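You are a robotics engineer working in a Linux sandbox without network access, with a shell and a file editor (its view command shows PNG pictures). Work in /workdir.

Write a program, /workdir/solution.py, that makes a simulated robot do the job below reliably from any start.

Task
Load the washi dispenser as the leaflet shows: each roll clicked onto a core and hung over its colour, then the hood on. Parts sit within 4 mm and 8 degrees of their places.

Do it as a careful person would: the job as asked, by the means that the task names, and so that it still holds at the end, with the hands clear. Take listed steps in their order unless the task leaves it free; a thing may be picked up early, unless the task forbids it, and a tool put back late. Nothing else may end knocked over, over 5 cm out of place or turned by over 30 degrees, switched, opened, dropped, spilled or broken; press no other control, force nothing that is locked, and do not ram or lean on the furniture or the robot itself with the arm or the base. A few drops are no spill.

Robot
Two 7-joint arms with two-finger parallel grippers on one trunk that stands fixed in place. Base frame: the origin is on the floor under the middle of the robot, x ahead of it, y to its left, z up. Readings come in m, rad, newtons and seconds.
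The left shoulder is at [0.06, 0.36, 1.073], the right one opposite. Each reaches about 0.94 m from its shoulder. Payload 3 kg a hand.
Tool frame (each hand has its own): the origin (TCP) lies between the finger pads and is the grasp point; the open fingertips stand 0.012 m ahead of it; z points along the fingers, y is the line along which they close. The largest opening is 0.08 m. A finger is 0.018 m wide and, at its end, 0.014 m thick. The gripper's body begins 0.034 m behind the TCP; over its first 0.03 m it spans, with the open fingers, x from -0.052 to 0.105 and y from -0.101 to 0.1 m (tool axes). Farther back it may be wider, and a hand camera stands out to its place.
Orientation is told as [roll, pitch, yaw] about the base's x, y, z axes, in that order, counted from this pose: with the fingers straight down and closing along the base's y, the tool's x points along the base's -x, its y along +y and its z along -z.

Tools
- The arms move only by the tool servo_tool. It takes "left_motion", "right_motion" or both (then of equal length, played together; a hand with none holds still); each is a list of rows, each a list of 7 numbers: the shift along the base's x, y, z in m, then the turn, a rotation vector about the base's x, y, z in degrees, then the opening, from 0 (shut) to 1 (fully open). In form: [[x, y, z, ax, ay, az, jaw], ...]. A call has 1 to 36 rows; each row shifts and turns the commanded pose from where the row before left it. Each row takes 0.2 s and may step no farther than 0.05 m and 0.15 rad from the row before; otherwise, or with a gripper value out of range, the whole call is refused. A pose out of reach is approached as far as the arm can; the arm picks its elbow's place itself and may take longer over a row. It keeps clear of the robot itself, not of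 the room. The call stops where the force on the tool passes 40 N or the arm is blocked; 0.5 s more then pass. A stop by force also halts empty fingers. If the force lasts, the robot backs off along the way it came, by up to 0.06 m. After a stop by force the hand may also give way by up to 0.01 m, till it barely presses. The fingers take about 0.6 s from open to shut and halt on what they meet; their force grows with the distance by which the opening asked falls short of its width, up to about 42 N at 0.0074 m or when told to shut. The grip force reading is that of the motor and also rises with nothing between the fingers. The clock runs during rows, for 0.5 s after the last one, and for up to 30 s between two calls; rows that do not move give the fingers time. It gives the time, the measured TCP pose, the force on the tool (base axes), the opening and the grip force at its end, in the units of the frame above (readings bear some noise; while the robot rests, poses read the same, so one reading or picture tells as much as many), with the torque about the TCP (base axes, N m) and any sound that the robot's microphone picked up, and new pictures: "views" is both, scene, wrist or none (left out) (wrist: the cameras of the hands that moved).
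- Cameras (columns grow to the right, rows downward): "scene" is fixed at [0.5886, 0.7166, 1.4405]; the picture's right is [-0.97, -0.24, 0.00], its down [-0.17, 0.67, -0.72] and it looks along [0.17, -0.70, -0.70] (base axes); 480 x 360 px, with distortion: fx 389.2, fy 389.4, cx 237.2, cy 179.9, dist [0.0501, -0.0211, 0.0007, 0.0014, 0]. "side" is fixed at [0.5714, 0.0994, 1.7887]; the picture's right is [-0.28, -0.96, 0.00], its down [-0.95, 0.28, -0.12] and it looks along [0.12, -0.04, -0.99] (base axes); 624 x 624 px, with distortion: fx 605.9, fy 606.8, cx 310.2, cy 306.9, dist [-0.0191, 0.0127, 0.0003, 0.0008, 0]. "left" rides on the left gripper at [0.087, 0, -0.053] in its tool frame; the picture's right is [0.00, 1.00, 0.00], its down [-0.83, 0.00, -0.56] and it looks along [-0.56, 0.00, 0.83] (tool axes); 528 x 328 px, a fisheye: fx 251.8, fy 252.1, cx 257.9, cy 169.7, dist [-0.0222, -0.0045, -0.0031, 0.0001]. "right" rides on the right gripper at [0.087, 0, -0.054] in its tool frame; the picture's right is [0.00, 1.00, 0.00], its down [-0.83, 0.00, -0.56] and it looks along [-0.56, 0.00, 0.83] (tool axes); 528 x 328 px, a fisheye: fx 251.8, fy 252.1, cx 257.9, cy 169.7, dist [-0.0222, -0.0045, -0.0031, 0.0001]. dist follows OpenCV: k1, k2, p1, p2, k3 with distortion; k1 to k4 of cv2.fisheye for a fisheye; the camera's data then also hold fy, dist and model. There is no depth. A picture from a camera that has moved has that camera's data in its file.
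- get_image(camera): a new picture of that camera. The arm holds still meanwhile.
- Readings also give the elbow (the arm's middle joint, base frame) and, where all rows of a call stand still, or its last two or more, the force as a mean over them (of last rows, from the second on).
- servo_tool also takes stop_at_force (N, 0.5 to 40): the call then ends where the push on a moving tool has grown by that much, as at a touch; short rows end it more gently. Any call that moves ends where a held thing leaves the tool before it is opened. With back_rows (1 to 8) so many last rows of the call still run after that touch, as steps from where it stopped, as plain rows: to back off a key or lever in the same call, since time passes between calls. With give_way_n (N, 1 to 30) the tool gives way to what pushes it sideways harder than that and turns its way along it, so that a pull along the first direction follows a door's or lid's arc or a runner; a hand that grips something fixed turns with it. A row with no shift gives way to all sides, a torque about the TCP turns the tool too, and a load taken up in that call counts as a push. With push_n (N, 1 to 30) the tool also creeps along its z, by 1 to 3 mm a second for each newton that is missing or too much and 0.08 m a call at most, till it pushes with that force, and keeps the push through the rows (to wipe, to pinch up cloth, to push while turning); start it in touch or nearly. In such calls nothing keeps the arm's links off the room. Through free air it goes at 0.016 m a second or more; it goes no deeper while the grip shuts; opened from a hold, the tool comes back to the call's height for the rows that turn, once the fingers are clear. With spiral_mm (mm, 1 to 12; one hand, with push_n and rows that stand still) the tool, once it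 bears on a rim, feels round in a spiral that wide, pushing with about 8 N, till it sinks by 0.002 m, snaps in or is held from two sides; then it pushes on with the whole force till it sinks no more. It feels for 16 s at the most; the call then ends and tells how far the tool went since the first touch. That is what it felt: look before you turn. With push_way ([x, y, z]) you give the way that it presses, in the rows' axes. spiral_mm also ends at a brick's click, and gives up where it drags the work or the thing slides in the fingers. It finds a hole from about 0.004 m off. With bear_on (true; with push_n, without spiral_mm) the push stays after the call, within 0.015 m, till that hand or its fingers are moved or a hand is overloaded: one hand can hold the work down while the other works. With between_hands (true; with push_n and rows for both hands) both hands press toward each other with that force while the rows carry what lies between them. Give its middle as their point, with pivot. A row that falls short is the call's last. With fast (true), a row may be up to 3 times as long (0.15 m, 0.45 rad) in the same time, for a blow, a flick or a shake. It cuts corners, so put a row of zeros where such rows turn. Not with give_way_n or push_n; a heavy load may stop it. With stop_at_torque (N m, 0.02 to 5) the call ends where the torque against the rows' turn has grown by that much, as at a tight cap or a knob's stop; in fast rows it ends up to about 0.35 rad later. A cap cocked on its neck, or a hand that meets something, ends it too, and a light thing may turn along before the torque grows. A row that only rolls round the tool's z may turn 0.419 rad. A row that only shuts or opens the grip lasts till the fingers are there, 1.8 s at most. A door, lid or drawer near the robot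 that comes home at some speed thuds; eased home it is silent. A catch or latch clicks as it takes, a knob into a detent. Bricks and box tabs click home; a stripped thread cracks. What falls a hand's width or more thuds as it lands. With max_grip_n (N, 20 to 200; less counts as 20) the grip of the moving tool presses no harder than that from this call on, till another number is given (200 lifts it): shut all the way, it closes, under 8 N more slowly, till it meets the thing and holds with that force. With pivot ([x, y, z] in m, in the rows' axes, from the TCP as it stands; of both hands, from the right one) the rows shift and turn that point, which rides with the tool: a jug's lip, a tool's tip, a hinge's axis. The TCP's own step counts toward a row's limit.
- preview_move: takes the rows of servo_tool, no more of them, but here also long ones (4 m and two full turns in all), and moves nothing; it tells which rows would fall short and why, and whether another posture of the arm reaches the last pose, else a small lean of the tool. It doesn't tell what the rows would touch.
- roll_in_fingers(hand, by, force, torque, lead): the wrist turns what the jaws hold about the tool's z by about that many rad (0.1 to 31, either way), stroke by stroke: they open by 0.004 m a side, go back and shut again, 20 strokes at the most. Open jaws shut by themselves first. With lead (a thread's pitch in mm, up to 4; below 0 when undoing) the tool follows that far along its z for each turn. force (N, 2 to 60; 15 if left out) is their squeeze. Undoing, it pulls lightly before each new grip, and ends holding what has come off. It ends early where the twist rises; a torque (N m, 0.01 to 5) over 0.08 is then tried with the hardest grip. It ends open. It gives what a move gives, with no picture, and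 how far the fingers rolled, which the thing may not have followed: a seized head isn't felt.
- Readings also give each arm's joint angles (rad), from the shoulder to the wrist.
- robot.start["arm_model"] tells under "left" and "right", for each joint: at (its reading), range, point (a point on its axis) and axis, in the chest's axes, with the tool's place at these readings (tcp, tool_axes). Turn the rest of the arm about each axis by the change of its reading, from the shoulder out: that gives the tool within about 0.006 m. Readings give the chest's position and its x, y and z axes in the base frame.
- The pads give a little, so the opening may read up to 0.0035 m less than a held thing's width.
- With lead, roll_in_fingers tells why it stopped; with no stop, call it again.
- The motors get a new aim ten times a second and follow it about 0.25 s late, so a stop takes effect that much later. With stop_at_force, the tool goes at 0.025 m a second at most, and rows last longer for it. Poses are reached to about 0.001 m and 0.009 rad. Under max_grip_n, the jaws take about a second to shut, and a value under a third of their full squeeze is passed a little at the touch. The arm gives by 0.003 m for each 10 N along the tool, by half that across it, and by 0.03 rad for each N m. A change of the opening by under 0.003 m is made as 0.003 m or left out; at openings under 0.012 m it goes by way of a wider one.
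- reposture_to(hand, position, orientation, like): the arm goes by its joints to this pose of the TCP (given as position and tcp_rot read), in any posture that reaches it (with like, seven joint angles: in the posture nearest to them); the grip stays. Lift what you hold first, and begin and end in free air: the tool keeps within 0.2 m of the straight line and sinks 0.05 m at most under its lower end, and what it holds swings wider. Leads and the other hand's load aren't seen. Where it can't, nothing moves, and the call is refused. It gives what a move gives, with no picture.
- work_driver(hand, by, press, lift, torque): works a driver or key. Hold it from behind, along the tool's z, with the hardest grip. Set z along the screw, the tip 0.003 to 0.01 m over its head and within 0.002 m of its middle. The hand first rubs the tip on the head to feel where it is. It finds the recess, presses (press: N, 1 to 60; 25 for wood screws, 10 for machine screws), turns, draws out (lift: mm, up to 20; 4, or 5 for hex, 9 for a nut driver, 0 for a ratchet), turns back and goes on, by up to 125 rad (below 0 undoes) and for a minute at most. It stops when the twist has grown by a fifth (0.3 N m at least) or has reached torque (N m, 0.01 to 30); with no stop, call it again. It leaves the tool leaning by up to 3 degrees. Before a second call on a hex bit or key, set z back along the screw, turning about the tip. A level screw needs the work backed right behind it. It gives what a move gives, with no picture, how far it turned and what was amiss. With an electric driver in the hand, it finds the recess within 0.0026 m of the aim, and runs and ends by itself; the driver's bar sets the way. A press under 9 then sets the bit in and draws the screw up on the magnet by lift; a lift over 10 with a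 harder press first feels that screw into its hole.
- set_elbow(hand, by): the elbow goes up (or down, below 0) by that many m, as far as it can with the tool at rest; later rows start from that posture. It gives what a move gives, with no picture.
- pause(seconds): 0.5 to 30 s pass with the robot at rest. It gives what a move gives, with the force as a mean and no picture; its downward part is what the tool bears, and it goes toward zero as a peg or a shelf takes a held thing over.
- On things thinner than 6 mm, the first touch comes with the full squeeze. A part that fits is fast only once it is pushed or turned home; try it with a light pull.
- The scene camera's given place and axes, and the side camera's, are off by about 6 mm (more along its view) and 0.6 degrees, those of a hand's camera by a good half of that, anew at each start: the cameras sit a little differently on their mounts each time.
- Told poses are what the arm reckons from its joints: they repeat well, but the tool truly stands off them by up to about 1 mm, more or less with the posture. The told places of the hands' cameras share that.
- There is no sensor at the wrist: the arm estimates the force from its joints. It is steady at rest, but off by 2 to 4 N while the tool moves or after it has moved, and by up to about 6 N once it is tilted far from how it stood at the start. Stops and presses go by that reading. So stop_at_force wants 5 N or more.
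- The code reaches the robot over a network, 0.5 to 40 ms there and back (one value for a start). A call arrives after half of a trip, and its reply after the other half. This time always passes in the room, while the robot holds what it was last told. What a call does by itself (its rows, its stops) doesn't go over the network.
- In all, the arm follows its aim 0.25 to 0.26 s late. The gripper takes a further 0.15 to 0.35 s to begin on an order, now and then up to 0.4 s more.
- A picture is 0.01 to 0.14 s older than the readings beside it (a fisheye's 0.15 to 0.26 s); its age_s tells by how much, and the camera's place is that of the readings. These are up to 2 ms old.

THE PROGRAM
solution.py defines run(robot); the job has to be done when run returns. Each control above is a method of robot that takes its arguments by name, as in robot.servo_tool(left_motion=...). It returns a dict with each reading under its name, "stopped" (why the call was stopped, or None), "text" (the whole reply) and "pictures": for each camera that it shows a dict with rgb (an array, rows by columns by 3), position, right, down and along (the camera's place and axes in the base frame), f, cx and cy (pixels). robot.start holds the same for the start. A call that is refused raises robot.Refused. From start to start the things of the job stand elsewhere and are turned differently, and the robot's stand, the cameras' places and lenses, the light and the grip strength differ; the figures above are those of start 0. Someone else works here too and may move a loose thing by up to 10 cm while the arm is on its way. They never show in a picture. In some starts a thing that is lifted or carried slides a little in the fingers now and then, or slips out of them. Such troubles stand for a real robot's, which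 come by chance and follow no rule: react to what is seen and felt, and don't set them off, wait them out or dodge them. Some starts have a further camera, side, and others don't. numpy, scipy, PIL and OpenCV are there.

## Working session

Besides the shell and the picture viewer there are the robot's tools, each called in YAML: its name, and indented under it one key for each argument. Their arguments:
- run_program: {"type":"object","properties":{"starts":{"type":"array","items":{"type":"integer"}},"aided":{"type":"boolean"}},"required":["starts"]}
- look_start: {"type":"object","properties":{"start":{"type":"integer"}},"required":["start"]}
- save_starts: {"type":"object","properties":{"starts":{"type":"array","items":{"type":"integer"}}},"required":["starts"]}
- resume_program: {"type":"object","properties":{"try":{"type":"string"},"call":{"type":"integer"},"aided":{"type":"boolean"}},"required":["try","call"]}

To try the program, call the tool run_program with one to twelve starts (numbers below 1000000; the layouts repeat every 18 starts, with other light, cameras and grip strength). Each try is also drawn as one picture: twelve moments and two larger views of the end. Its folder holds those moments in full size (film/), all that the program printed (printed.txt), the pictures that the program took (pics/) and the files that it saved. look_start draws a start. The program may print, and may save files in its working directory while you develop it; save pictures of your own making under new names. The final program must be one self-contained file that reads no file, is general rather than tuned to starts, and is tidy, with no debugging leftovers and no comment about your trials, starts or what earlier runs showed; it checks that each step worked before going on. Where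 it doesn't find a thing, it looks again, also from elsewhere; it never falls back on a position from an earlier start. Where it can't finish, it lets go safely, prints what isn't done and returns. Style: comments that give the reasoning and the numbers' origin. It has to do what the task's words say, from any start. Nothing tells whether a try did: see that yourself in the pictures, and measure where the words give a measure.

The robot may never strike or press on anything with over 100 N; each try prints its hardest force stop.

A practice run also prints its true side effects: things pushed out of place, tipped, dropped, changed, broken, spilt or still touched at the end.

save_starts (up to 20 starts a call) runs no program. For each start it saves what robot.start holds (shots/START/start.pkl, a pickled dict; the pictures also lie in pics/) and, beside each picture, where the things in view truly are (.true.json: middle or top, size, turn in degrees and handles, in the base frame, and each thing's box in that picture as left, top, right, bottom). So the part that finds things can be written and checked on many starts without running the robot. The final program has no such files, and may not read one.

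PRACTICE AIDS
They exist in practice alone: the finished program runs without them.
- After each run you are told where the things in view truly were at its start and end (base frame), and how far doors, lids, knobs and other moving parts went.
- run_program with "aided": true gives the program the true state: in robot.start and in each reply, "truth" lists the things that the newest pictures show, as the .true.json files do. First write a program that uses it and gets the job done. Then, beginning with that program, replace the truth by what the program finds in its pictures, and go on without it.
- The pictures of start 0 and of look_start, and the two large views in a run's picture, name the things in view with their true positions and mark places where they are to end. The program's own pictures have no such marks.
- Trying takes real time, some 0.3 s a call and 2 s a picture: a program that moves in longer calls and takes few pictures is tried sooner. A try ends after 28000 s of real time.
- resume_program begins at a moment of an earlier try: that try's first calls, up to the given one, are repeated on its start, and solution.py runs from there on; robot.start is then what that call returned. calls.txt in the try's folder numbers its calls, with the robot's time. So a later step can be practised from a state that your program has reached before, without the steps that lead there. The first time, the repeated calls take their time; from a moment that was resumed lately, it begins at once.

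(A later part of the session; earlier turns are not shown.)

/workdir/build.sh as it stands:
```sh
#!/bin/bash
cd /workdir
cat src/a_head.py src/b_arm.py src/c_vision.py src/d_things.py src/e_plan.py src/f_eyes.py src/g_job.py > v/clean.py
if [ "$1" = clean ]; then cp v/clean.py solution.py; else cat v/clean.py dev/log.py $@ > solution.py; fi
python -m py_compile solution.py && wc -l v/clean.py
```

View /workdir/runs/024_start104/film.png

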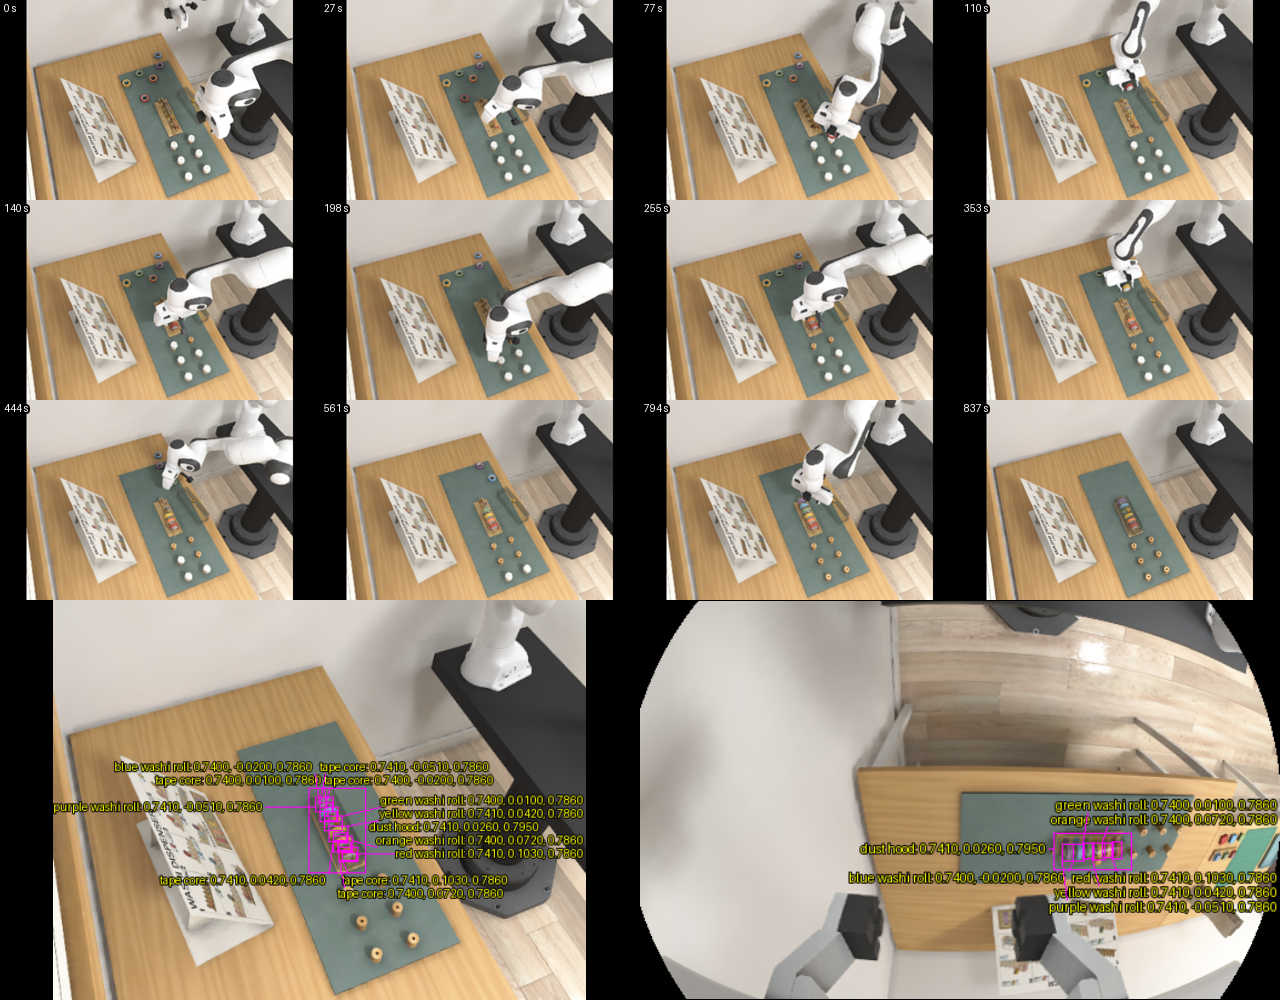

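run_program:
  starts: [112,113,114,115,116,117,4318,9721,25066,77777,310452,865309]
  aided: false

```text
start 112: the program ran to its end; ended at 756 s after 398 calls; force stops 0; side effects: none; picture: runs/025_start112/film.png
truly, at the start (base frame, m): tape core middle [0.69, 0.24, 0.79], turned 90.0 degrees; tape core middle [0.69, 0.318, 0.79], turned 90.0 degrees; tape core middle [0.69, 0.396, 0.79], turned 90.0 degrees; tape core middle [0.78, 0.24, 0.79], turned 90.0 degrees; tape core middle [0.78, 0.318, 0.79], turned 90.0 degrees; tape core middle [0.78, 0.396, 0.79], turned 90.0 degrees; dust hood middle [0.874, 0.074, 0.788], turned 99.0 degrees; red washi roll middle [0.672, -0.181, 0.756], turned -26.0 degrees; orange washi roll middle [0.626, -0.096, 0.756], turned 109.0 degrees; yellow washi roll middle [0.623, -0.354, 0.747], turned 58.0 degrees; green washi roll middle [0.78, -0.246, 0.756], turned 90.0 degrees; blue washi roll middle [0.828, -0.365, 0.747], turned 65.0 degrees; purple washi roll middle [0.882, -0.246, 0.756], turned -139.0 degrees; washi dispenser middle [0.74, 0.075, 0.772], turned -90.0 degrees; loading board middle [0.74, 0.075, 0.76], turned -90.0 degrees
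truly, at the end (base frame, m): tape core middle [0.74, 0.152, 0.786], turned 0.0 degrees; tape core middle [0.74, 0.092, 0.786], turned 0.0 degrees; tape core middle [0.74, -0.003, 0.786], turned 180.0 degrees; tape core middle [0.74, 0.122, 0.786], turned 0.0 degrees; tape core middle [0.74, 0.059, 0.786], turned 0.0 degrees; tape core middle [0.74, 0.028, 0.786], turned -180.0 degrees; dust hood middle [0.74, 0.075, 0.795], turned 90.0 degrees; red washi roll middle [0.74, 0.152, 0.786], turned -180.0 degrees; orange washi roll middle [0.74, 0.122, 0.786], turned -180.0 degrees; yellow washi roll middle [0.74, 0.092, 0.786], turned 0.0 degrees; green washi roll middle [0.74, 0.059, 0.786], turned 0.0 degrees; blue washi roll middle [0.74, 0.028, 0.786], turned -180.0 degrees; purple washi roll middle [0.74, -0.003, 0.786], turned 0.0 degrees

start 113: the program ran to its end; ended at 609 s after 335 calls; force stops 2, the hardest at 40 N; side effects: none; picture: runs/025_start113/film.png
truly, at the start (base frame, m): tape core middle [0.39, 0.14, 0.79], turned 90.0 degrees; tape core middle [0.39, 0.218, 0.79], turned 90.0 degrees; tape core middle [0.39, 0.296, 0.79], turned 90.0 degrees; tape core middle [0.48, 0.14, 0.79], turned 90.0 degrees; tape core middle [0.48, 0.218, 0.79], turned 90.0 degrees; tape core middle [0.48, 0.296, 0.79], turned 90.0 degrees; dust hood middle [0.55, -0.025, 0.788], turned -90.0 degrees; red washi roll middle [0.629, -0.137, 0.747], turned 22.0 degrees; orange washi roll middle [0.322, -0.006, 0.756], turned -174.0 degrees; yellow washi roll middle [0.351, -0.092, 0.756], turned 40.0 degrees; green washi roll middle [0.48, -0.346, 0.756], turned 90.0 degrees; blue washi roll middle [0.345, -0.165, 0.756], turned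 0.0 degrees; purple washi roll middle [0.35, 0.074, 0.756], turned -53.0 degrees; washi dispenser middle [0.44, -0.025, 0.772], turned -90.0 degrees; loading board middle [0.44, -0.025, 0.76], turned -90.0 degrees; dispenser leaflet middle [0.822, -0.019, 0.873], turned -96.0 degrees
truly, at the end (base frame, m): tape core middle [0.44, 0.02, 0.786], turned 0.0 degrees; tape core middle [0.44, -0.01, 0.786], turned 1.0 degrees; tape core middle [0.44, -0.073, 0.786], turned -180.0 degrees; tape core middle [0.44, 0.052, 0.786], turned -180.0 degrees; tape core middle [0.44, -0.042, 0.786], turned 180.0 degrees; tape core middle [0.44, -0.104, 0.786], turned -180.0 degrees; dust hood middle [0.44, -0.026, 0.795], turned -90.0 degrees; red washi roll middle [0.44, 0.052, 0.786], turned -180.0 degrees; orange washi roll middle [0.44, 0.02, 0.786], turned 0.0 degrees; yellow washi roll middle [0.44, -0.01, 0.786], turned 1.0 degrees; green washi roll middle [0.44, -0.042, 0.786], turned 0.0 degrees; blue washi roll middle [0.44, -0.073, 0.786], turned 0.0 degrees; purple washi roll middle [0.44, -0.104, 0.786], turned 0.0 degrees

start 114: the program ran to its end; ended at 629 s after 350 calls; force stops 0; side effects: none; picture: runs/025_start114/film.png
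truly, at the start (base frame, m): tape core middle [0.59, 0.14, 0.79], turned 90.0 degrees; tape core middle [0.59, 0.218, 0.79], turned 90.0 degrees; tape core middle [0.59, 0.296, 0.79], turned 90.0 degrees; tape core middle [0.68, 0.14, 0.79], turned 90.0 degrees; tape core middle [0.68, 0.218, 0.79], turned 90.0 degrees; tape core middle [0.68, 0.296, 0.79], turned 90.0 degrees; dust hood middle [0.756, 0.265, 0.788], turned 89.0 degrees; red washi roll middle [0.523, -0.197, 0.756], turned 17.0 degrees; orange washi roll middle [0.729, -0.13, 0.756], turned -27.0 degrees; yellow washi roll middle [0.816, -0.429, 0.747], turned -89.0 degrees; green washi roll middle [0.68, -0.346, 0.756], turned 90.0 degrees; blue washi roll middle [0.772, -0.344, 0.756], turned 173.0 degrees; purple washi roll middle [0.791, -0.208, 0.756], turned 124.0 degrees; washi dispenser middle [0.64, -0.025, 0.772], turned -90.0 degrees; loading board middle [0.64, -0.025, 0.76], turned -90.0 degrees
truly, at the end (base frame, m): tape core middle [0.64, 0.053, 0.786], turned 0.0 degrees; tape core middle [0.64, 0.022, 0.786], turned 0.0 degrees; tape core middle [0.639, -0.041, 0.786], turned 0.0 degrees; tape core middle [0.64, -0.009, 0.786], turned 0.0 degrees; tape core middle [0.64, -0.072, 0.786], turned 0.0 degrees; tape core middle [0.64, -0.103, 0.786], turned 0.0 degrees; dust hood middle [0.639, -0.025, 0.795], turned 90.0 degrees; red washi roll middle [0.64, 0.053, 0.786], turned 0.0 degrees; orange washi roll middle [0.64, 0.022, 0.786], turned -180.0 degrees; yellow washi roll middle [0.64, -0.009, 0.786], turned -180.0 degrees; green washi roll middle [0.639, -0.041, 0.786], turned 0.0 degrees; blue washi roll middle [0.64, -0.072, 0.786], turned -180.0 degrees; purple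 washi roll middle [0.64, -0.103, 0.786], turned 180.0 degrees

start 115: the program ran to its end; ended at 653 s after 357 calls; force stops 0; side effects: none; picture: runs/025_start115/film.png
truly, at the start (base frame, m): tape core middle [0.64, 0.14, 0.79], turned 90.0 degrees; tape core middle [0.64, 0.218, 0.79], turned 90.0 degrees; tape core middle [0.64, 0.296, 0.79], turned 90.0 degrees; tape core middle [0.73, 0.14, 0.79], turned 90.0 degrees; tape core middle [0.73, 0.218, 0.79], turned 90.0 degrees; tape core middle [0.73, 0.296, 0.79], turned 90.0 degrees; dust hood middle [0.841, 0.103, 0.788], turned 104.0 degrees; red washi roll middle [0.876, -0.136, 0.747], turned 169.0 degrees; orange washi roll middle [0.814, -0.052, 0.756], turned 58.0 degrees; yellow washi roll middle [0.662, -0.279, 0.756], turned -48.0 degrees; green washi roll middle [0.73, -0.346, 0.756], turned 90.0 degrees; blue washi roll middle [0.56, -0.24, 0.756], turned -49.0 degrees; purple washi roll middle [0.601, 0.084, 0.756], turned -175.0 degrees; washi dispenser middle [0.69, -0.025, 0.772], turned -90.0 degrees; loading board middle [0.69, -0.025, 0.76], turned -90.0 degrees
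truly, at the end (base frame, m): tape core middle [0.69, 0.053, 0.786], turned 0.0 degrees; tape core middle [0.69, 0.021, 0.786], turned 0.0 degrees; tape core middle [0.69, -0.072, 0.786], turned 0.0 degrees; tape core middle [0.69, -0.009, 0.786], turned 0.0 degrees; tape core middle [0.69, -0.041, 0.786], turned 0.0 degrees; tape core middle [0.69, -0.102, 0.786], turned -180.0 degrees; dust hood middle [0.691, -0.025, 0.795], turned 90.0 degrees; red washi roll middle [0.69, 0.053, 0.786], turned 0.0 degrees; orange washi roll middle [0.69, 0.021, 0.786], turned 0.0 degrees; yellow washi roll middle [0.69, -0.009, 0.786], turned -180.0 degrees; green washi roll middle [0.69, -0.041, 0.786], turned 180.0 degrees; blue washi roll middle [0.69, -0.072, 0.786], turned 180.0 degrees; purple washi roll middle [0.69, -0.102, 0.786], turned -180.0 degrees

start 116: the program ran to its end; ended at 629 s after 331 calls; force stops 0; side effects: none; picture: runs/025_start116/film.png
truly, at the start (base frame, m): tape core middle [0.54, 0.14, 0.79], turned 90.0 degrees; tape core middle [0.54, 0.218, 0.79], turned 90.0 degrees; tape core middle [0.54, 0.296, 0.79], turned 90.0 degrees; tape core middle [0.63, 0.14, 0.79], turned 90.0 degrees; tape core middle [0.63, 0.218, 0.79], turned 90.0 degrees; tape core middle [0.63, 0.296, 0.79], turned 90.0 degrees; dust hood middle [0.742, -0.34, 0.785], turned 77.0 degrees; red washi roll middle [0.444, -0.36, 0.756], turned -149.0 degrees; orange washi roll middle [0.498, -0.027, 0.756], turned -34.0 degrees; yellow washi roll middle [0.757, -0.073, 0.753], turned 64.0 degrees; green washi roll middle [0.63, -0.346, 0.756], turned 90.0 degrees; blue washi roll middle [0.717, -0.187, 0.756], turned 11.0 degrees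; purple washi roll middle [0.67, 0.062, 0.756], turned -178.0 degrees; washi dispenser middle [0.59, -0.025, 0.772], turned -90.0 degrees; loading board middle [0.59, -0.025, 0.76], turned -90.0 degrees
truly, at the end (base frame, m): tape core middle [0.589, 0.052, 0.786], turned 0.0 degrees; tape core middle [0.589, -0.01, 0.786], turned 0.0 degrees; tape core middle [0.589, -0.072, 0.786], turned 0.0 degrees; tape core middle [0.589, 0.021, 0.786], turned -180.0 degrees; tape core middle [0.589, -0.042, 0.786], turned 0.0 degrees; tape core middle [0.589, -0.103, 0.786], turned 0.0 degrees; dust hood middle [0.589, -0.025, 0.795], turned 90.0 degrees; red washi roll middle [0.589, 0.052, 0.786], turned -180.0 degrees; orange washi roll middle [0.589, 0.021, 0.786], turned -180.0 degrees; yellow washi roll middle [0.589, -0.01, 0.786], turned 0.0 degrees; green washi roll middle [0.589, -0.042, 0.786], turned 0.0 degrees; blue washi roll middle [0.589, -0.072, 0.786], turned 0.0 degrees; purple washi roll middle [0.589, -0.103, 0.786], turned 0.0 degrees

start 117: the program ran to its end; ended at 585 s after 327 calls; force stops 0; side effects: none; picture: runs/025_start117/film.png
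truly, at the start (base frame, m): tape core middle [0.59, 0.14, 0.79], turned 90.0 degrees; tape core middle [0.59, 0.218, 0.79], turned 90.0 degrees; tape core middle [0.59, 0.296, 0.79], turned 90.0 degrees; tape core middle [0.68, 0.14, 0.79], turned 90.0 degrees; tape core middle [0.68, 0.218, 0.79], turned 90.0 degrees; tape core middle [0.68, 0.296, 0.79], turned 90.0 degrees; dust hood middle [0.778, 0.17, 0.788], turned -96.0 degrees; red washi roll middle [0.523, -0.091, 0.756], turned -132.0 degrees; orange washi roll middle [0.781, -0.027, 0.756], turned -7.0 degrees; yellow washi roll middle [0.638, -0.275, 0.756], turned 24.0 degrees; green washi roll middle [0.68, -0.346, 0.756], turned 90.0 degrees; blue washi roll middle [0.492, -0.193, 0.756], turned -178.0 degrees; purple washi roll middle [0.762, -0.092, 0.756], turned 82.0 degrees; washi dispenser middle [0.64, -0.025, 0.772], turned -90.0 degrees; loading board middle [0.64, -0.025, 0.76], turned -90.0 degrees
truly, at the end (base frame, m): tape core middle [0.639, 0.054, 0.786], turned 2.0 degrees; tape core middle [0.639, 0.022, 0.786], turned 0.0 degrees; tape core middle [0.639, -0.039, 0.786], turned 0.0 degrees; tape core middle [0.639, -0.008, 0.786], turned 0.0 degrees; tape core middle [0.64, -0.102, 0.786], turned 0.0 degrees; tape core middle [0.639, -0.071, 0.786], turned 1.0 degrees; dust hood middle [0.639, -0.024, 0.795], turned -89.0 degrees; red washi roll middle [0.639, 0.054, 0.786], turned -178.0 degrees; orange washi roll middle [0.639, 0.022, 0.786], turned -180.0 degrees; yellow washi roll middle [0.639, -0.008, 0.786], turned 0.0 degrees; green washi roll middle [0.639, -0.039, 0.786], turned 0.0 degrees; blue washi roll middle [0.639, -0.071, 0.786], turned -179.0 degrees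; purple washi roll middle [0.64, -0.102, 0.786], turned 0.0 degrees

start 4318: the program ran to its end; ended at 629 s after 348 calls; force stops 0; side effects: none; picture: runs/025_start4318/film.png
truly, at the start (base frame, m): tape core middle [0.59, 0.24, 0.79], turned 90.0 degrees; tape core middle [0.59, 0.318, 0.79], turned 90.0 degrees; tape core middle [0.59, 0.396, 0.79], turned 90.0 degrees; tape core middle [0.68, 0.24, 0.79], turned 90.0 degrees; tape core middle [0.68, 0.318, 0.79], turned 90.0 degrees; tape core middle [0.68, 0.396, 0.79], turned 90.0 degrees; dust hood middle [0.81, 0.159, 0.787], turned -112.0 degrees; red washi roll middle [0.803, -0.003, 0.754], turned 77.0 degrees; orange washi roll middle [0.549, 0.209, 0.756], turned -84.0 degrees; yellow washi roll middle [0.537, 0.061, 0.756], turned 174.0 degrees; green washi roll middle [0.68, -0.246, 0.756], turned 90.0 degrees; blue washi roll middle [0.509, -0.145, 0.756], turned 134.0 degrees; purple washi roll middle [0.496, -0.029, 0.756], turned 82.0 degrees; washi dispenser middle [0.64, 0.075, 0.772], turned -90.0 degrees; loading board middle [0.64, 0.075, 0.76], turned -90.0 degrees
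truly, at the end (base frame, m): tape core middle [0.64, 0.153, 0.786], turned 0.0 degrees; tape core middle [0.64, 0.091, 0.786], turned 0.0 degrees; tape core middle [0.639, -0.002, 0.786], turned 180.0 degrees; tape core middle [0.64, 0.122, 0.786], turned 1.0 degrees; tape core middle [0.64, 0.06, 0.786], turned 0.0 degrees; tape core middle [0.639, 0.028, 0.786], turned 180.0 degrees; dust hood middle [0.64, 0.075, 0.795], turned -90.0 degrees; red washi roll middle [0.64, 0.153, 0.786], turned 0.0 degrees; orange washi roll middle [0.64, 0.122, 0.786], turned -179.0 degrees; yellow washi roll middle [0.64, 0.091, 0.786], turned 0.0 degrees; green washi roll middle [0.64, 0.06, 0.786], turned 0.0 degrees; blue washi roll middle [0.639, 0.028, 0.786], turned 180.0 degrees; purple washi roll middle [0.639, -0.002, 0.786], turned 180.0 degrees

start 9721: the program ran to its end; ended at 604 s after 335 calls; force stops 0; side effects: none; picture: runs/025_start9721/film.png
truly, at the start (base frame, m): tape core middle [0.54, 0.19, 0.79], turned 90.0 degrees; tape core middle [0.54, 0.268, 0.79], turned 90.0 degrees; tape core middle [0.54, 0.346, 0.79], turned 90.0 degrees; tape core middle [0.63, 0.19, 0.79], turned 90.0 degrees; tape core middle [0.63, 0.268, 0.79], turned 90.0 degrees; tape core middle [0.63, 0.346, 0.79], turned 90.0 degrees; dust hood middle [0.772, 0.068, 0.786], turned 75.0 degrees; red washi roll middle [0.681, -0.231, 0.756], turned -135.0 degrees; orange washi roll middle [0.512, -0.235, 0.756], turned 10.0 degrees; yellow washi roll middle [0.475, -0.404, 0.747], turned 27.0 degrees; green washi roll middle [0.63, -0.296, 0.756], turned 90.0 degrees; blue washi roll middle [0.445, -0.067, 0.756], turned -129.0 degrees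; purple washi roll middle [0.444, -0.215, 0.756], turned -25.0 degrees; washi dispenser middle [0.59, 0.025, 0.772], turned -90.0 degrees; loading board middle [0.59, 0.025, 0.76], turned -90.0 degrees
truly, at the end (base frame, m): tape core middle [0.59, 0.103, 0.786], turned 0.0 degrees; tape core middle [0.59, 0.04, 0.786], turned 0.0 degrees; tape core middle [0.59, -0.022, 0.786], turned 0.0 degrees; tape core middle [0.59, 0.071, 0.786], turned 0.0 degrees; tape core middle [0.59, 0.009, 0.786], turned 0.0 degrees; tape core middle [0.59, -0.053, 0.786], turned -180.0 degrees; dust hood middle [0.591, 0.025, 0.795], turned 90.0 degrees; red washi roll middle [0.59, 0.103, 0.786], turned -180.0 degrees; orange washi roll middle [0.59, 0.071, 0.786], turned 0.0 degrees; yellow washi roll middle [0.59, 0.04, 0.786], turned 0.0 degrees; green washi roll middle [0.59, 0.009, 0.786], turned 0.0 degrees; blue washi roll middle [0.59, -0.022, 0.786], turned 180.0 degrees; purple washi roll middle [0.59, -0.053, 0.786], turned 0.0 degrees

start 25066: the program ran to its end; ended at 672 s after 365 calls; force stops 0; side effects: none; picture: runs/025_start25066/film.png
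truly, at the start (base frame, m): tape core middle [0.59, 0.24, 0.79], turned 90.0 degrees; tape core middle [0.59, 0.318, 0.79], turned 90.0 degrees; tape core middle [0.59, 0.396, 0.79], turned 90.0 degrees; tape core middle [0.68, 0.24, 0.79], turned 90.0 degrees; tape core middle [0.68, 0.318, 0.79], turned 90.0 degrees; tape core middle [0.68, 0.396, 0.79], turned 90.0 degrees; dust hood middle [0.491, 0.003, 0.788], turned -75.0 degrees; red washi roll middle [0.792, 0.154, 0.756], turned 180.0 degrees; orange washi roll middle [0.741, -0.113, 0.756], turned -170.0 degrees; yellow washi roll middle [0.665, -0.165, 0.756], turned 139.0 degrees; green washi roll middle [0.68, -0.246, 0.756], turned 90.0 degrees; blue washi roll middle [0.554, -0.172, 0.756], turned 116.0 degrees; purple washi roll middle [0.827, -0.017, 0.747], turned 86.0 degrees; washi dispenser middle [0.64, 0.075, 0.772], turned -90.0 degrees; loading board middle [0.64, 0.075, 0.76], turned -90.0 degrees
truly, at the end (base frame, m): tape core middle [0.64, 0.153, 0.786], turned 0.0 degrees; tape core middle [0.64, 0.091, 0.786], turned 0.0 degrees; tape core middle [0.64, -0.002, 0.786], turned 180.0 degrees; tape core middle [0.64, 0.122, 0.786], turned 180.0 degrees; tape core middle [0.639, 0.06, 0.786], turned -1.0 degrees; tape core middle [0.64, 0.028, 0.786], turned -180.0 degrees; dust hood middle [0.64, 0.075, 0.795], turned -91.0 degrees; red washi roll middle [0.64, 0.153, 0.786], turned 0.0 degrees; orange washi roll middle [0.64, 0.122, 0.786], turned 180.0 degrees; yellow washi roll middle [0.64, 0.091, 0.786], turned 0.0 degrees; green washi roll middle [0.639, 0.06, 0.786], turned -1.0 degrees; blue washi roll middle [0.64, 0.028, 0.786], turned -180.0 degrees; purple washi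 roll middle [0.64, -0.002, 0.786], turned 180.0 degrees

start 77777: the program ran to its end; ended at 909 s after 472 calls; force stops 0; side effects: none; picture: runs/025_start77777/film.png
truly, at the start (base frame, m): tape core middle [0.64, 0.24, 0.79], turned 90.0 degrees; tape core middle [0.64, 0.318, 0.79], turned 90.0 degrees; tape core middle [0.64, 0.396, 0.79], turned 90.0 degrees; tape core middle [0.73, 0.24, 0.79], turned 90.0 degrees; tape core middle [0.73, 0.318, 0.79], turned 90.0 degrees; tape core middle [0.73, 0.396, 0.79], turned 90.0 degrees; dust hood middle [0.836, 0.072, 0.788], turned -111.0 degrees; red washi roll middle [0.596, 0.05, 0.756], turned -34.0 degrees; orange washi roll middle [0.571, 0.191, 0.756], turned 10.0 degrees; yellow washi roll middle [0.705, -0.351, 0.747], turned -23.0 degrees; green washi roll middle [0.73, -0.246, 0.756], turned 90.0 degrees; blue washi roll middle [0.837, -0.313, 0.747], turned -152.0 degrees; purple washi roll middle [0.804, -0.091, 0.756], turned -65.0 degrees; washi dispenser middle [0.69, 0.075, 0.772], turned -90.0 degrees; loading board middle [0.69, 0.075, 0.76], turned -90.0 degrees
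truly, at the end (base frame, m): tape core middle [0.69, 0.152, 0.786], turned 0.0 degrees; tape core middle [0.69, 0.091, 0.786], turned 0.0 degrees; tape core middle [0.69, -0.003, 0.786], turned -180.0 degrees; tape core middle [0.69, 0.121, 0.786], turned 0.0 degrees; tape core middle [0.69, 0.059, 0.786], turned 0.0 degrees; tape core middle [0.69, 0.029, 0.786], turned 0.0 degrees; dust hood middle [0.69, 0.075, 0.795], turned -90.0 degrees; red washi roll middle [0.69, 0.152, 0.786], turned -180.0 degrees; orange washi roll middle [0.69, 0.121, 0.786], turned 0.0 degrees; yellow washi roll middle [0.69, 0.091, 0.786], turned 180.0 degrees; green washi roll middle [0.69, 0.059, 0.786], turned 0.0 degrees; blue washi roll middle [0.69, 0.029, 0.786], turned 180.0 degrees; purple washi roll middle [0.69, -0.003, 0.786], turned -180.0 degrees

start 310452: the program ran to its end; ended at 676 s after 365 calls; force stops 0; side effects: none; picture: runs/025_start310452/film.png
truly, at the start (base frame, m): tape core middle [0.59, 0.14, 0.79], turned 90.0 degrees; tape core middle [0.59, 0.218, 0.79], turned 90.0 degrees; tape core middle [0.59, 0.296, 0.79], turned 90.0 degrees; tape core middle [0.68, 0.14, 0.79], turned 90.0 degrees; tape core middle [0.68, 0.218, 0.79], turned 90.0 degrees; tape core middle [0.68, 0.296, 0.79], turned 90.0 degrees; dust hood middle [0.756, 0.265, 0.788], turned 89.0 degrees; red washi roll middle [0.523, -0.197, 0.756], turned 17.0 degrees; orange washi roll middle [0.729, -0.13, 0.756], turned -27.0 degrees; yellow washi roll middle [0.816, -0.429, 0.747], turned -89.0 degrees; green washi roll middle [0.68, -0.346, 0.756], turned 90.0 degrees; blue washi roll middle [0.772, -0.344, 0.756], turned 173.0 degrees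; purple washi roll middle [0.791, -0.208, 0.756], turned 124.0 degrees; washi dispenser middle [0.64, -0.025, 0.772], turned -90.0 degrees; loading board middle [0.64, -0.025, 0.76], turned -90.0 degrees
truly, at the end (base frame, m): tape core middle [0.64, 0.053, 0.786], turned 0.0 degrees; tape core middle [0.64, 0.021, 0.786], turned 0.0 degrees; tape core middle [0.64, -0.041, 0.786], turned 0.0 degrees; tape core middle [0.64, -0.009, 0.786], turned 0.0 degrees; tape core middle [0.64, -0.072, 0.786], turned 0.0 degrees; tape core middle [0.64, -0.102, 0.786], turned 1.0 degrees; dust hood middle [0.64, -0.026, 0.795], turned 90.0 degrees; red washi roll middle [0.64, 0.053, 0.786], turned 0.0 degrees; orange washi roll middle [0.64, 0.021, 0.786], turned -180.0 degrees; yellow washi roll middle [0.64, -0.009, 0.786], turned -180.0 degrees; green washi roll middle [0.64, -0.041, 0.786], turned 0.0 degrees; blue washi roll middle [0.64, -0.072, 0.786], turned 0.0 degrees; purple washi roll middle [0.64, -0.102, 0.786], turned -179.0 degrees

start 865309: the program ran to its end; ended at 697 s after 373 calls; force stops 0; side effects: none; picture: runs/025_start865309/film.png
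truly, at the start (base frame, m): tape core middle [0.49, 0.14, 0.79], turned 90.0 degrees; tape core middle [0.49, 0.218, 0.79], turned 90.0 degrees; tape core middle [0.49, 0.296, 0.79], turned 90.0 degrees; tape core middle [0.58, 0.14, 0.79], turned 90.0 degrees; tape core middle [0.58, 0.218, 0.79], turned 90.0 degrees; tape core middle [0.58, 0.296, 0.79], turned 90.0 degrees; dust hood middle [0.734, -0.112, 0.784], turned 89.0 degrees; red washi roll middle [0.505, -0.299, 0.756], turned 141.0 degrees; orange washi roll middle [0.453, 0.058, 0.756], turned 56.0 degrees; yellow washi roll middle [0.399, -0.195, 0.756], turned -151.0 degrees; green washi roll middle [0.58, -0.346, 0.756], turned 90.0 degrees; blue washi roll middle [0.401, -0.379, 0.756], turned 123.0 degrees; purple washi roll middle [0.616, -0.444, 0.747], turned -38.0 degrees; washi dispenser middle [0.54, -0.025, 0.772], turned -90.0 degrees; loading board middle [0.54, -0.025, 0.76], turned -90.0 degrees
truly, at the end (base frame, m): tape core middle [0.542, 0.023, 0.786], turned 0.0 degrees; tape core middle [0.543, -0.007, 0.786], turned 0.0 degrees; tape core middle [0.542, -0.07, 0.786], turned 0.0 degrees; tape core middle [0.543, 0.054, 0.786], turned 179.0 degrees; tape core middle [0.543, -0.039, 0.786], turned 180.0 degrees; tape core middle [0.542, -0.101, 0.786], turned 179.0 degrees; dust hood middle [0.543, -0.023, 0.795], turned 90.0 degrees; red washi roll middle [0.543, 0.054, 0.786], turned -1.0 degrees; orange washi roll middle [0.542, 0.023, 0.786], turned 0.0 degrees; yellow washi roll middle [0.543, -0.007, 0.786], turned 180.0 degrees; green washi roll middle [0.543, -0.039, 0.786], turned 180.0 degrees; blue washi roll middle [0.542, -0.07, 0.786], turned 0.0 degrees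; purple washi roll middle [0.542, -0.101, 0.786], turned -1.0 degrees
```

```bash
cd /workdir && cmp solution.py v/final_candidate1.py && cmp solution.py runs/025_start113/solution.py && echo same; for d in runs/025_start*; do echo "$d: $(wc -c < $d/printed.txt) bytes printed, $(ls $d/pics | grep -c png) pictures"; done; grep -v -E '^[0-9]+ [0-9.]+ s (servo_tool|get_image|reposture_to)$' runs/025_start113/calls.txt | head; ls runs/025_start113/film runs/025_start113/pics | head -40
```

```text
same
runs/025_start112: 0 bytes printed, 80 pictures
runs/025_start113: 0 bytes printed, 70 pictures
runs/025_start114: 0 bytes printed, 71 pictures
runs/025_start115: 0 bytes printed, 75 pictures
runs/025_start116: 0 bytes printed, 70 pictures
runs/025_start117: 0 bytes printed, 69 pictures
runs/025_start25066: 0 bytes printed, 74 pictures
runs/025_start310452: 0 bytes printed, 73 pictures
runs/025_start4318: 0 bytes printed, 75 pictures
runs/025_start77777: 0 bytes printed, 101 pictures
runs/025_start865309: 0 bytes printed, 76 pictures
runs/025_start9721: 0 bytes printed, 74 pictures
runs/025_start113/film:
00_0s.png
01_28s.png
02_64s.png
03_98s.png
04_124s.png
05_166s.png
06_207s.png
07_261s.png
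08_324s.png
09_403s.png
10_501s.png
11_609s.png

runs/025_start113/pics:
000_left.json
000_left.png
000_right.json
000_right.png
000_scene.json
000_scene.png
000_side.json
000_side.png
003_left.json
003_left.png
004_right.json
004_right.png
009_left.json
009_left.png
012_left.json
012_left.png
014_left.json
014_left.png
017_left.json
017_left.png
019_left.json
019_left.png
022_left.json
022_left.png
027_right.json
```

View /workdir/runs/025_start113/film.png

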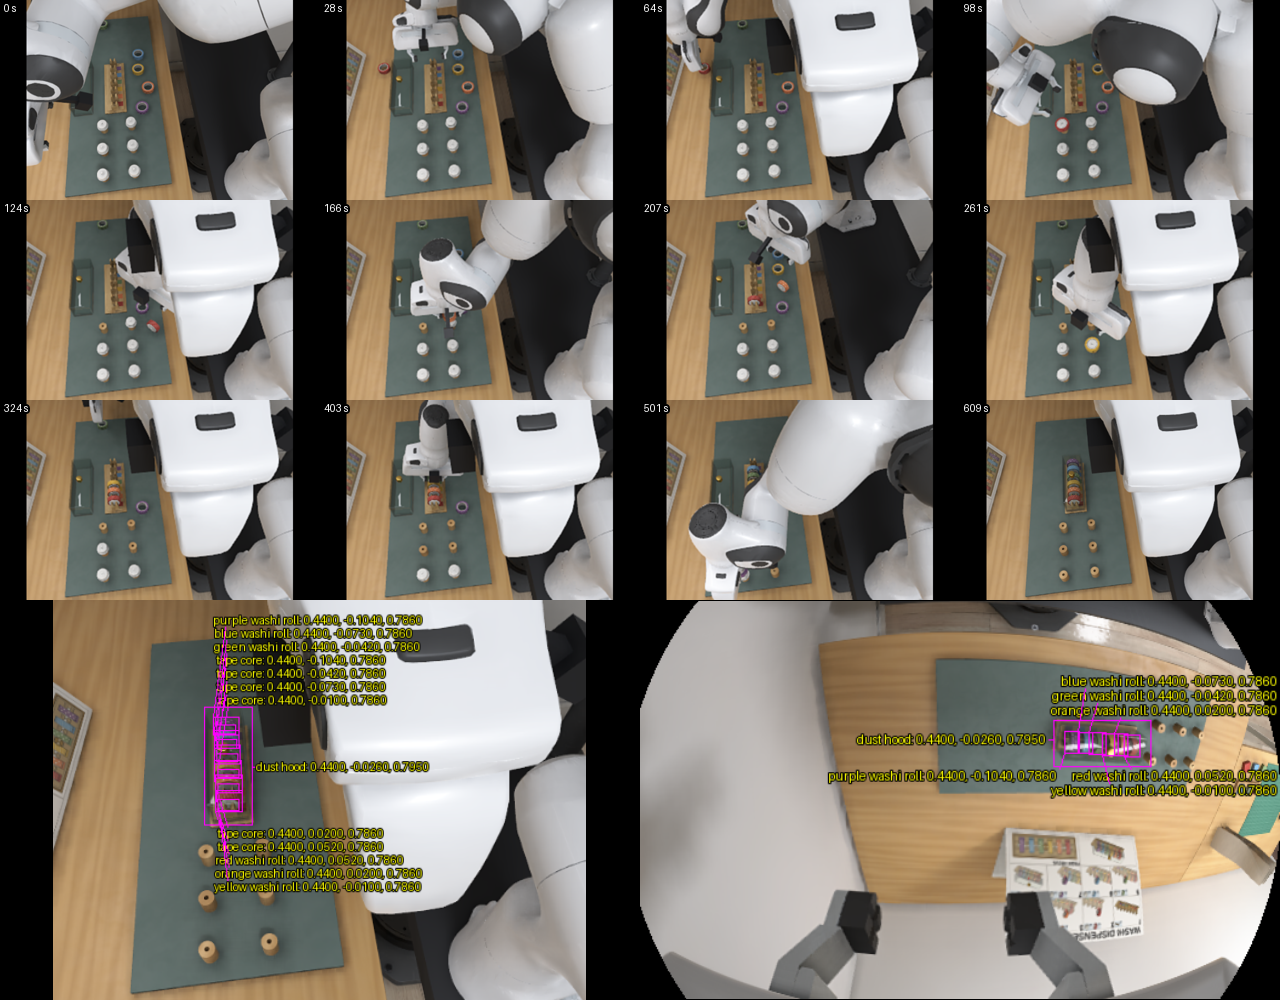

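View /workdir/runs/025_start865309/film.png

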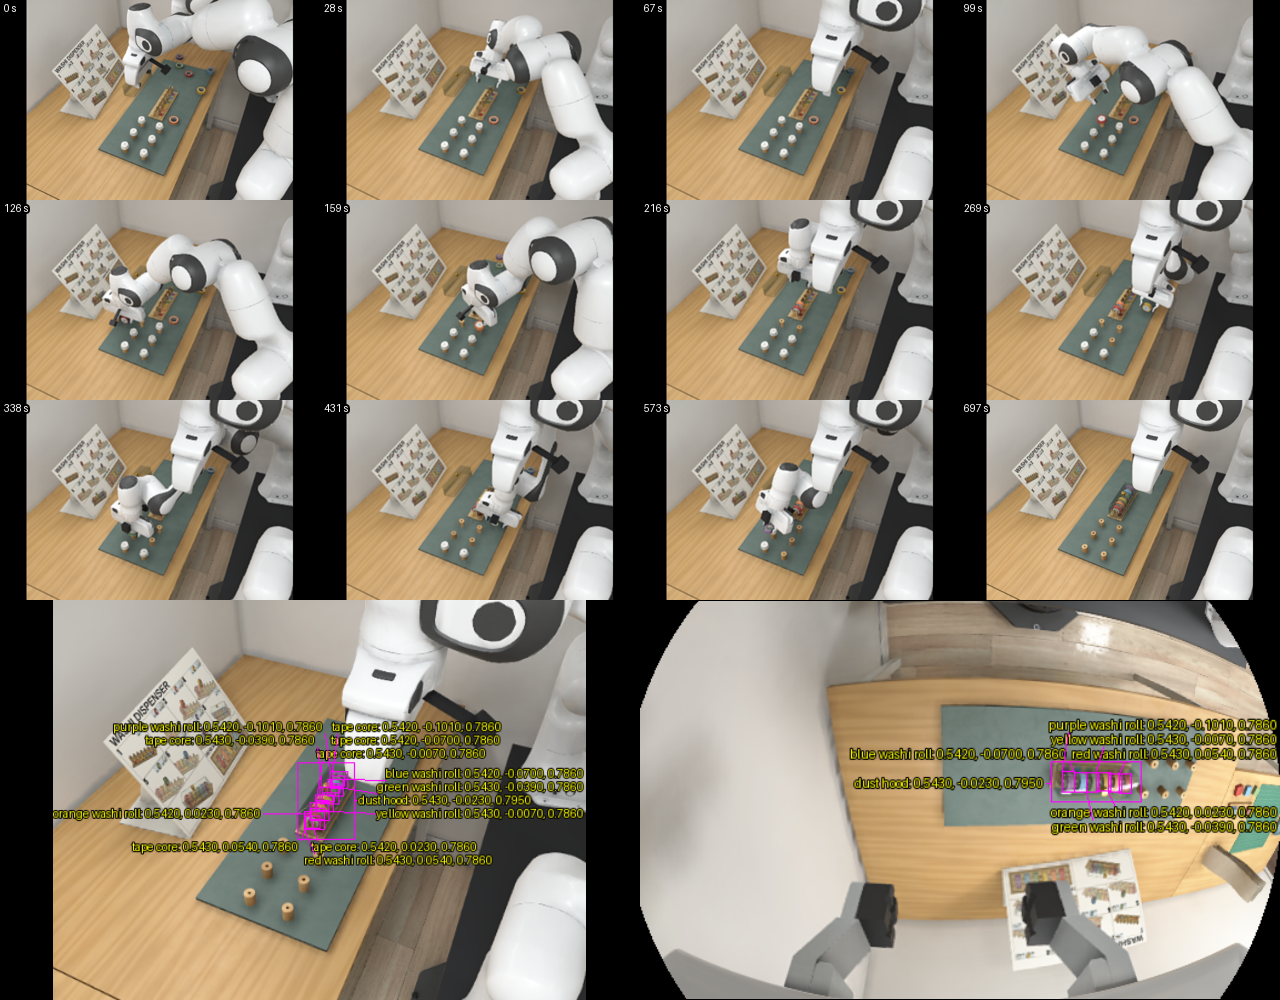

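```bash
cd /workdir && ./build.sh && cat sum.sh && wc -l dev/log.py
```

```text
1697 v/clean.py
#!/bin/bash
# summary of the runs with that number
for d in $(ls -dv /workdir/runs/$1_*); do echo "== $(basename $d) $(tail -1 $d/log.txt | cut -c1-100) | replans $(grep -c 'pick failed' $d/log.txt) refusals $(grep -c '!! reposture' $d/log.txt) | $(grep knob $d/log.txt | tr -s ' \n' ' ')"; grep -n -E '!!!|left the tool' $d/log.txt | cut -c1-${2:-170} | head -${3:-12}; done
140 dev/log.py
```

run_program:
  starts: [113,865309,77777]
  aided: true

```text
start 113: the program ran to its end; ended at 607 s after 333 calls; force stops 0; side effects: none; picture: runs/026_start113/film.png
truly, at the start (base frame, m): tape core middle [0.39, 0.14, 0.79], turned 90.0 degrees; tape core middle [0.39, 0.218, 0.79], turned 90.0 degrees; tape core middle [0.39, 0.296, 0.79], turned 90.0 degrees; tape core middle [0.48, 0.14, 0.79], turned 90.0 degrees; tape core middle [0.48, 0.218, 0.79], turned 90.0 degrees; tape core middle [0.48, 0.296, 0.79], turned 90.0 degrees; dust hood middle [0.55, -0.025, 0.788], turned -90.0 degrees; red washi roll middle [0.629, -0.137, 0.747], turned 22.0 degrees; orange washi roll middle [0.322, -0.006, 0.756], turned -174.0 degrees; yellow washi roll middle [0.351, -0.092, 0.756], turned 40.0 degrees; green washi roll middle [0.48, -0.346, 0.756], turned 90.0 degrees; blue washi roll middle [0.345, -0.165, 0.756], turned 0.0 degrees; purple washi roll middle [0.35, 0.074, 0.756], turned -53.0 degrees; washi dispenser middle [0.44, -0.025, 0.772], turned -90.0 degrees; loading board middle [0.44, -0.025, 0.76], turned -90.0 degrees; dispenser leaflet middle [0.822, -0.019, 0.873], turned -96.0 degrees
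truly, at the end (base frame, m): tape core middle [0.439, 0.019, 0.786], turned 0.0 degrees; tape core middle [0.439, -0.011, 0.786], turned 1.0 degrees; tape core middle [0.439, -0.074, 0.786], turned -180.0 degrees; tape core middle [0.438, 0.051, 0.786], turned -178.0 degrees; tape core middle [0.439, -0.042, 0.786], turned -179.0 degrees; tape core middle [0.439, -0.105, 0.786], turned -180.0 degrees; dust hood middle [0.439, -0.026, 0.795], turned -90.0 degrees; red washi roll middle [0.438, 0.051, 0.786], turned -178.0 degrees; orange washi roll middle [0.439, 0.019, 0.786], turned 0.0 degrees; yellow washi roll middle [0.439, -0.011, 0.786], turned 1.0 degrees; green washi roll middle [0.439, -0.042, 0.786], turned -180.0 degrees; blue washi roll middle [0.439, -0.074, 0.786], turned 0.0 degrees; purple washi roll middle [0.439, -0.105, 0.786], turned 0.0 degrees

start 865309: the program ran to its end; ended at 662 s after 362 calls; force stops 0; side effects: none; picture: runs/026_start865309/film.png
truly, at the start (base frame, m): tape core middle [0.49, 0.14, 0.79], turned 90.0 degrees; tape core middle [0.49, 0.218, 0.79], turned 90.0 degrees; tape core middle [0.49, 0.296, 0.79], turned 90.0 degrees; tape core middle [0.58, 0.14, 0.79], turned 90.0 degrees; tape core middle [0.58, 0.218, 0.79], turned 90.0 degrees; tape core middle [0.58, 0.296, 0.79], turned 90.0 degrees; dust hood middle [0.734, -0.112, 0.784], turned 89.0 degrees; red washi roll middle [0.505, -0.299, 0.756], turned 141.0 degrees; orange washi roll middle [0.453, 0.058, 0.756], turned 56.0 degrees; yellow washi roll middle [0.399, -0.195, 0.756], turned -151.0 degrees; green washi roll middle [0.58, -0.346, 0.756], turned 90.0 degrees; blue washi roll middle [0.401, -0.379,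 0.756], turned 123.0 degrees; purple washi roll middle [0.616, -0.444, 0.747], turned -38.0 degrees; washi dispenser middle [0.54, -0.025, 0.772], turned -90.0 degrees; loading board middle [0.54, -0.025, 0.76], turned -90.0 degrees
truly, at the end (base frame, m): tape core middle [0.544, 0.021, 0.786], turned 0.0 degrees; tape core middle [0.544, -0.01, 0.786], turned 0.0 degrees; tape core middle [0.543, -0.071, 0.786], turned 0.0 degrees; tape core middle [0.543, 0.052, 0.786], turned -180.0 degrees; tape core middle [0.543, -0.04, 0.786], turned -180.0 degrees; tape core middle [0.544, -0.103, 0.786], turned 0.0 degrees; dust hood middle [0.545, -0.026, 0.795], turned 90.0 degrees; red washi roll middle [0.543, 0.052, 0.786], turned 1.0 degrees; orange washi roll middle [0.544, 0.021, 0.786], turned 0.0 degrees; yellow washi roll middle [0.544, -0.01, 0.786], turned -180.0 degrees; green washi roll middle [0.543, -0.041, 0.786], turned -180.0 degrees; blue washi roll middle [0.543, -0.071, 0.786], turned 0.0 degrees; purple washi roll middle [0.544, -0.103, 0.786], turned -180.0 degrees

start 77777: the program ran to its end; ended at 851 s after 461 calls; force stops 0; side effects: none; picture: runs/026_start77777/film.png
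truly, at the start (base frame, m): tape core middle [0.64, 0.24, 0.79], turned 90.0 degrees; tape core middle [0.64, 0.318, 0.79], turned 90.0 degrees; tape core middle [0.64, 0.396, 0.79], turned 90.0 degrees; tape core middle [0.73, 0.24, 0.79], turned 90.0 degrees; tape core middle [0.73, 0.318, 0.79], turned 90.0 degrees; tape core middle [0.73, 0.396, 0.79], turned 90.0 degrees; dust hood middle [0.836, 0.072, 0.788], turned -111.0 degrees; red washi roll middle [0.596, 0.05, 0.756], turned -34.0 degrees; orange washi roll middle [0.571, 0.191, 0.756], turned 10.0 degrees; yellow washi roll middle [0.705, -0.351, 0.747], turned -23.0 degrees; green washi roll middle [0.73, -0.246, 0.756], turned 90.0 degrees; blue washi roll middle [0.837, -0.313, 0.747], turned -152.0 degrees; purple washi roll middle [0.804, -0.091, 0.756], turned -65.0 degrees; washi dispenser middle [0.69, 0.075, 0.772], turned -90.0 degrees; loading board middle [0.69, 0.075, 0.76], turned -90.0 degrees
truly, at the end (base frame, m): tape core middle [0.69, 0.152, 0.786], turned 0.0 degrees; tape core middle [0.69, 0.091, 0.786], turned 0.0 degrees; tape core middle [0.689, -0.003, 0.786], turned -180.0 degrees; tape core middle [0.69, 0.121, 0.786], turned 0.0 degrees; tape core middle [0.69, 0.059, 0.786], turned -180.0 degrees; tape core middle [0.69, 0.028, 0.786], turned -180.0 degrees; dust hood middle [0.69, 0.075, 0.795], turned -90.0 degrees; red washi roll middle [0.69, 0.152, 0.786], turned 180.0 degrees; orange washi roll middle [0.69, 0.121, 0.786], turned 0.0 degrees; yellow washi roll middle [0.69, 0.091, 0.786], turned 0.0 degrees; green washi roll middle [0.69, 0.059, 0.786], turned 0.0 degrees; blue washi roll middle [0.69, 0.028, 0.786], turned -180.0 degrees; purple washi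 roll middle [0.689, -0.003, 0.786], turned 0.0 degrees
```

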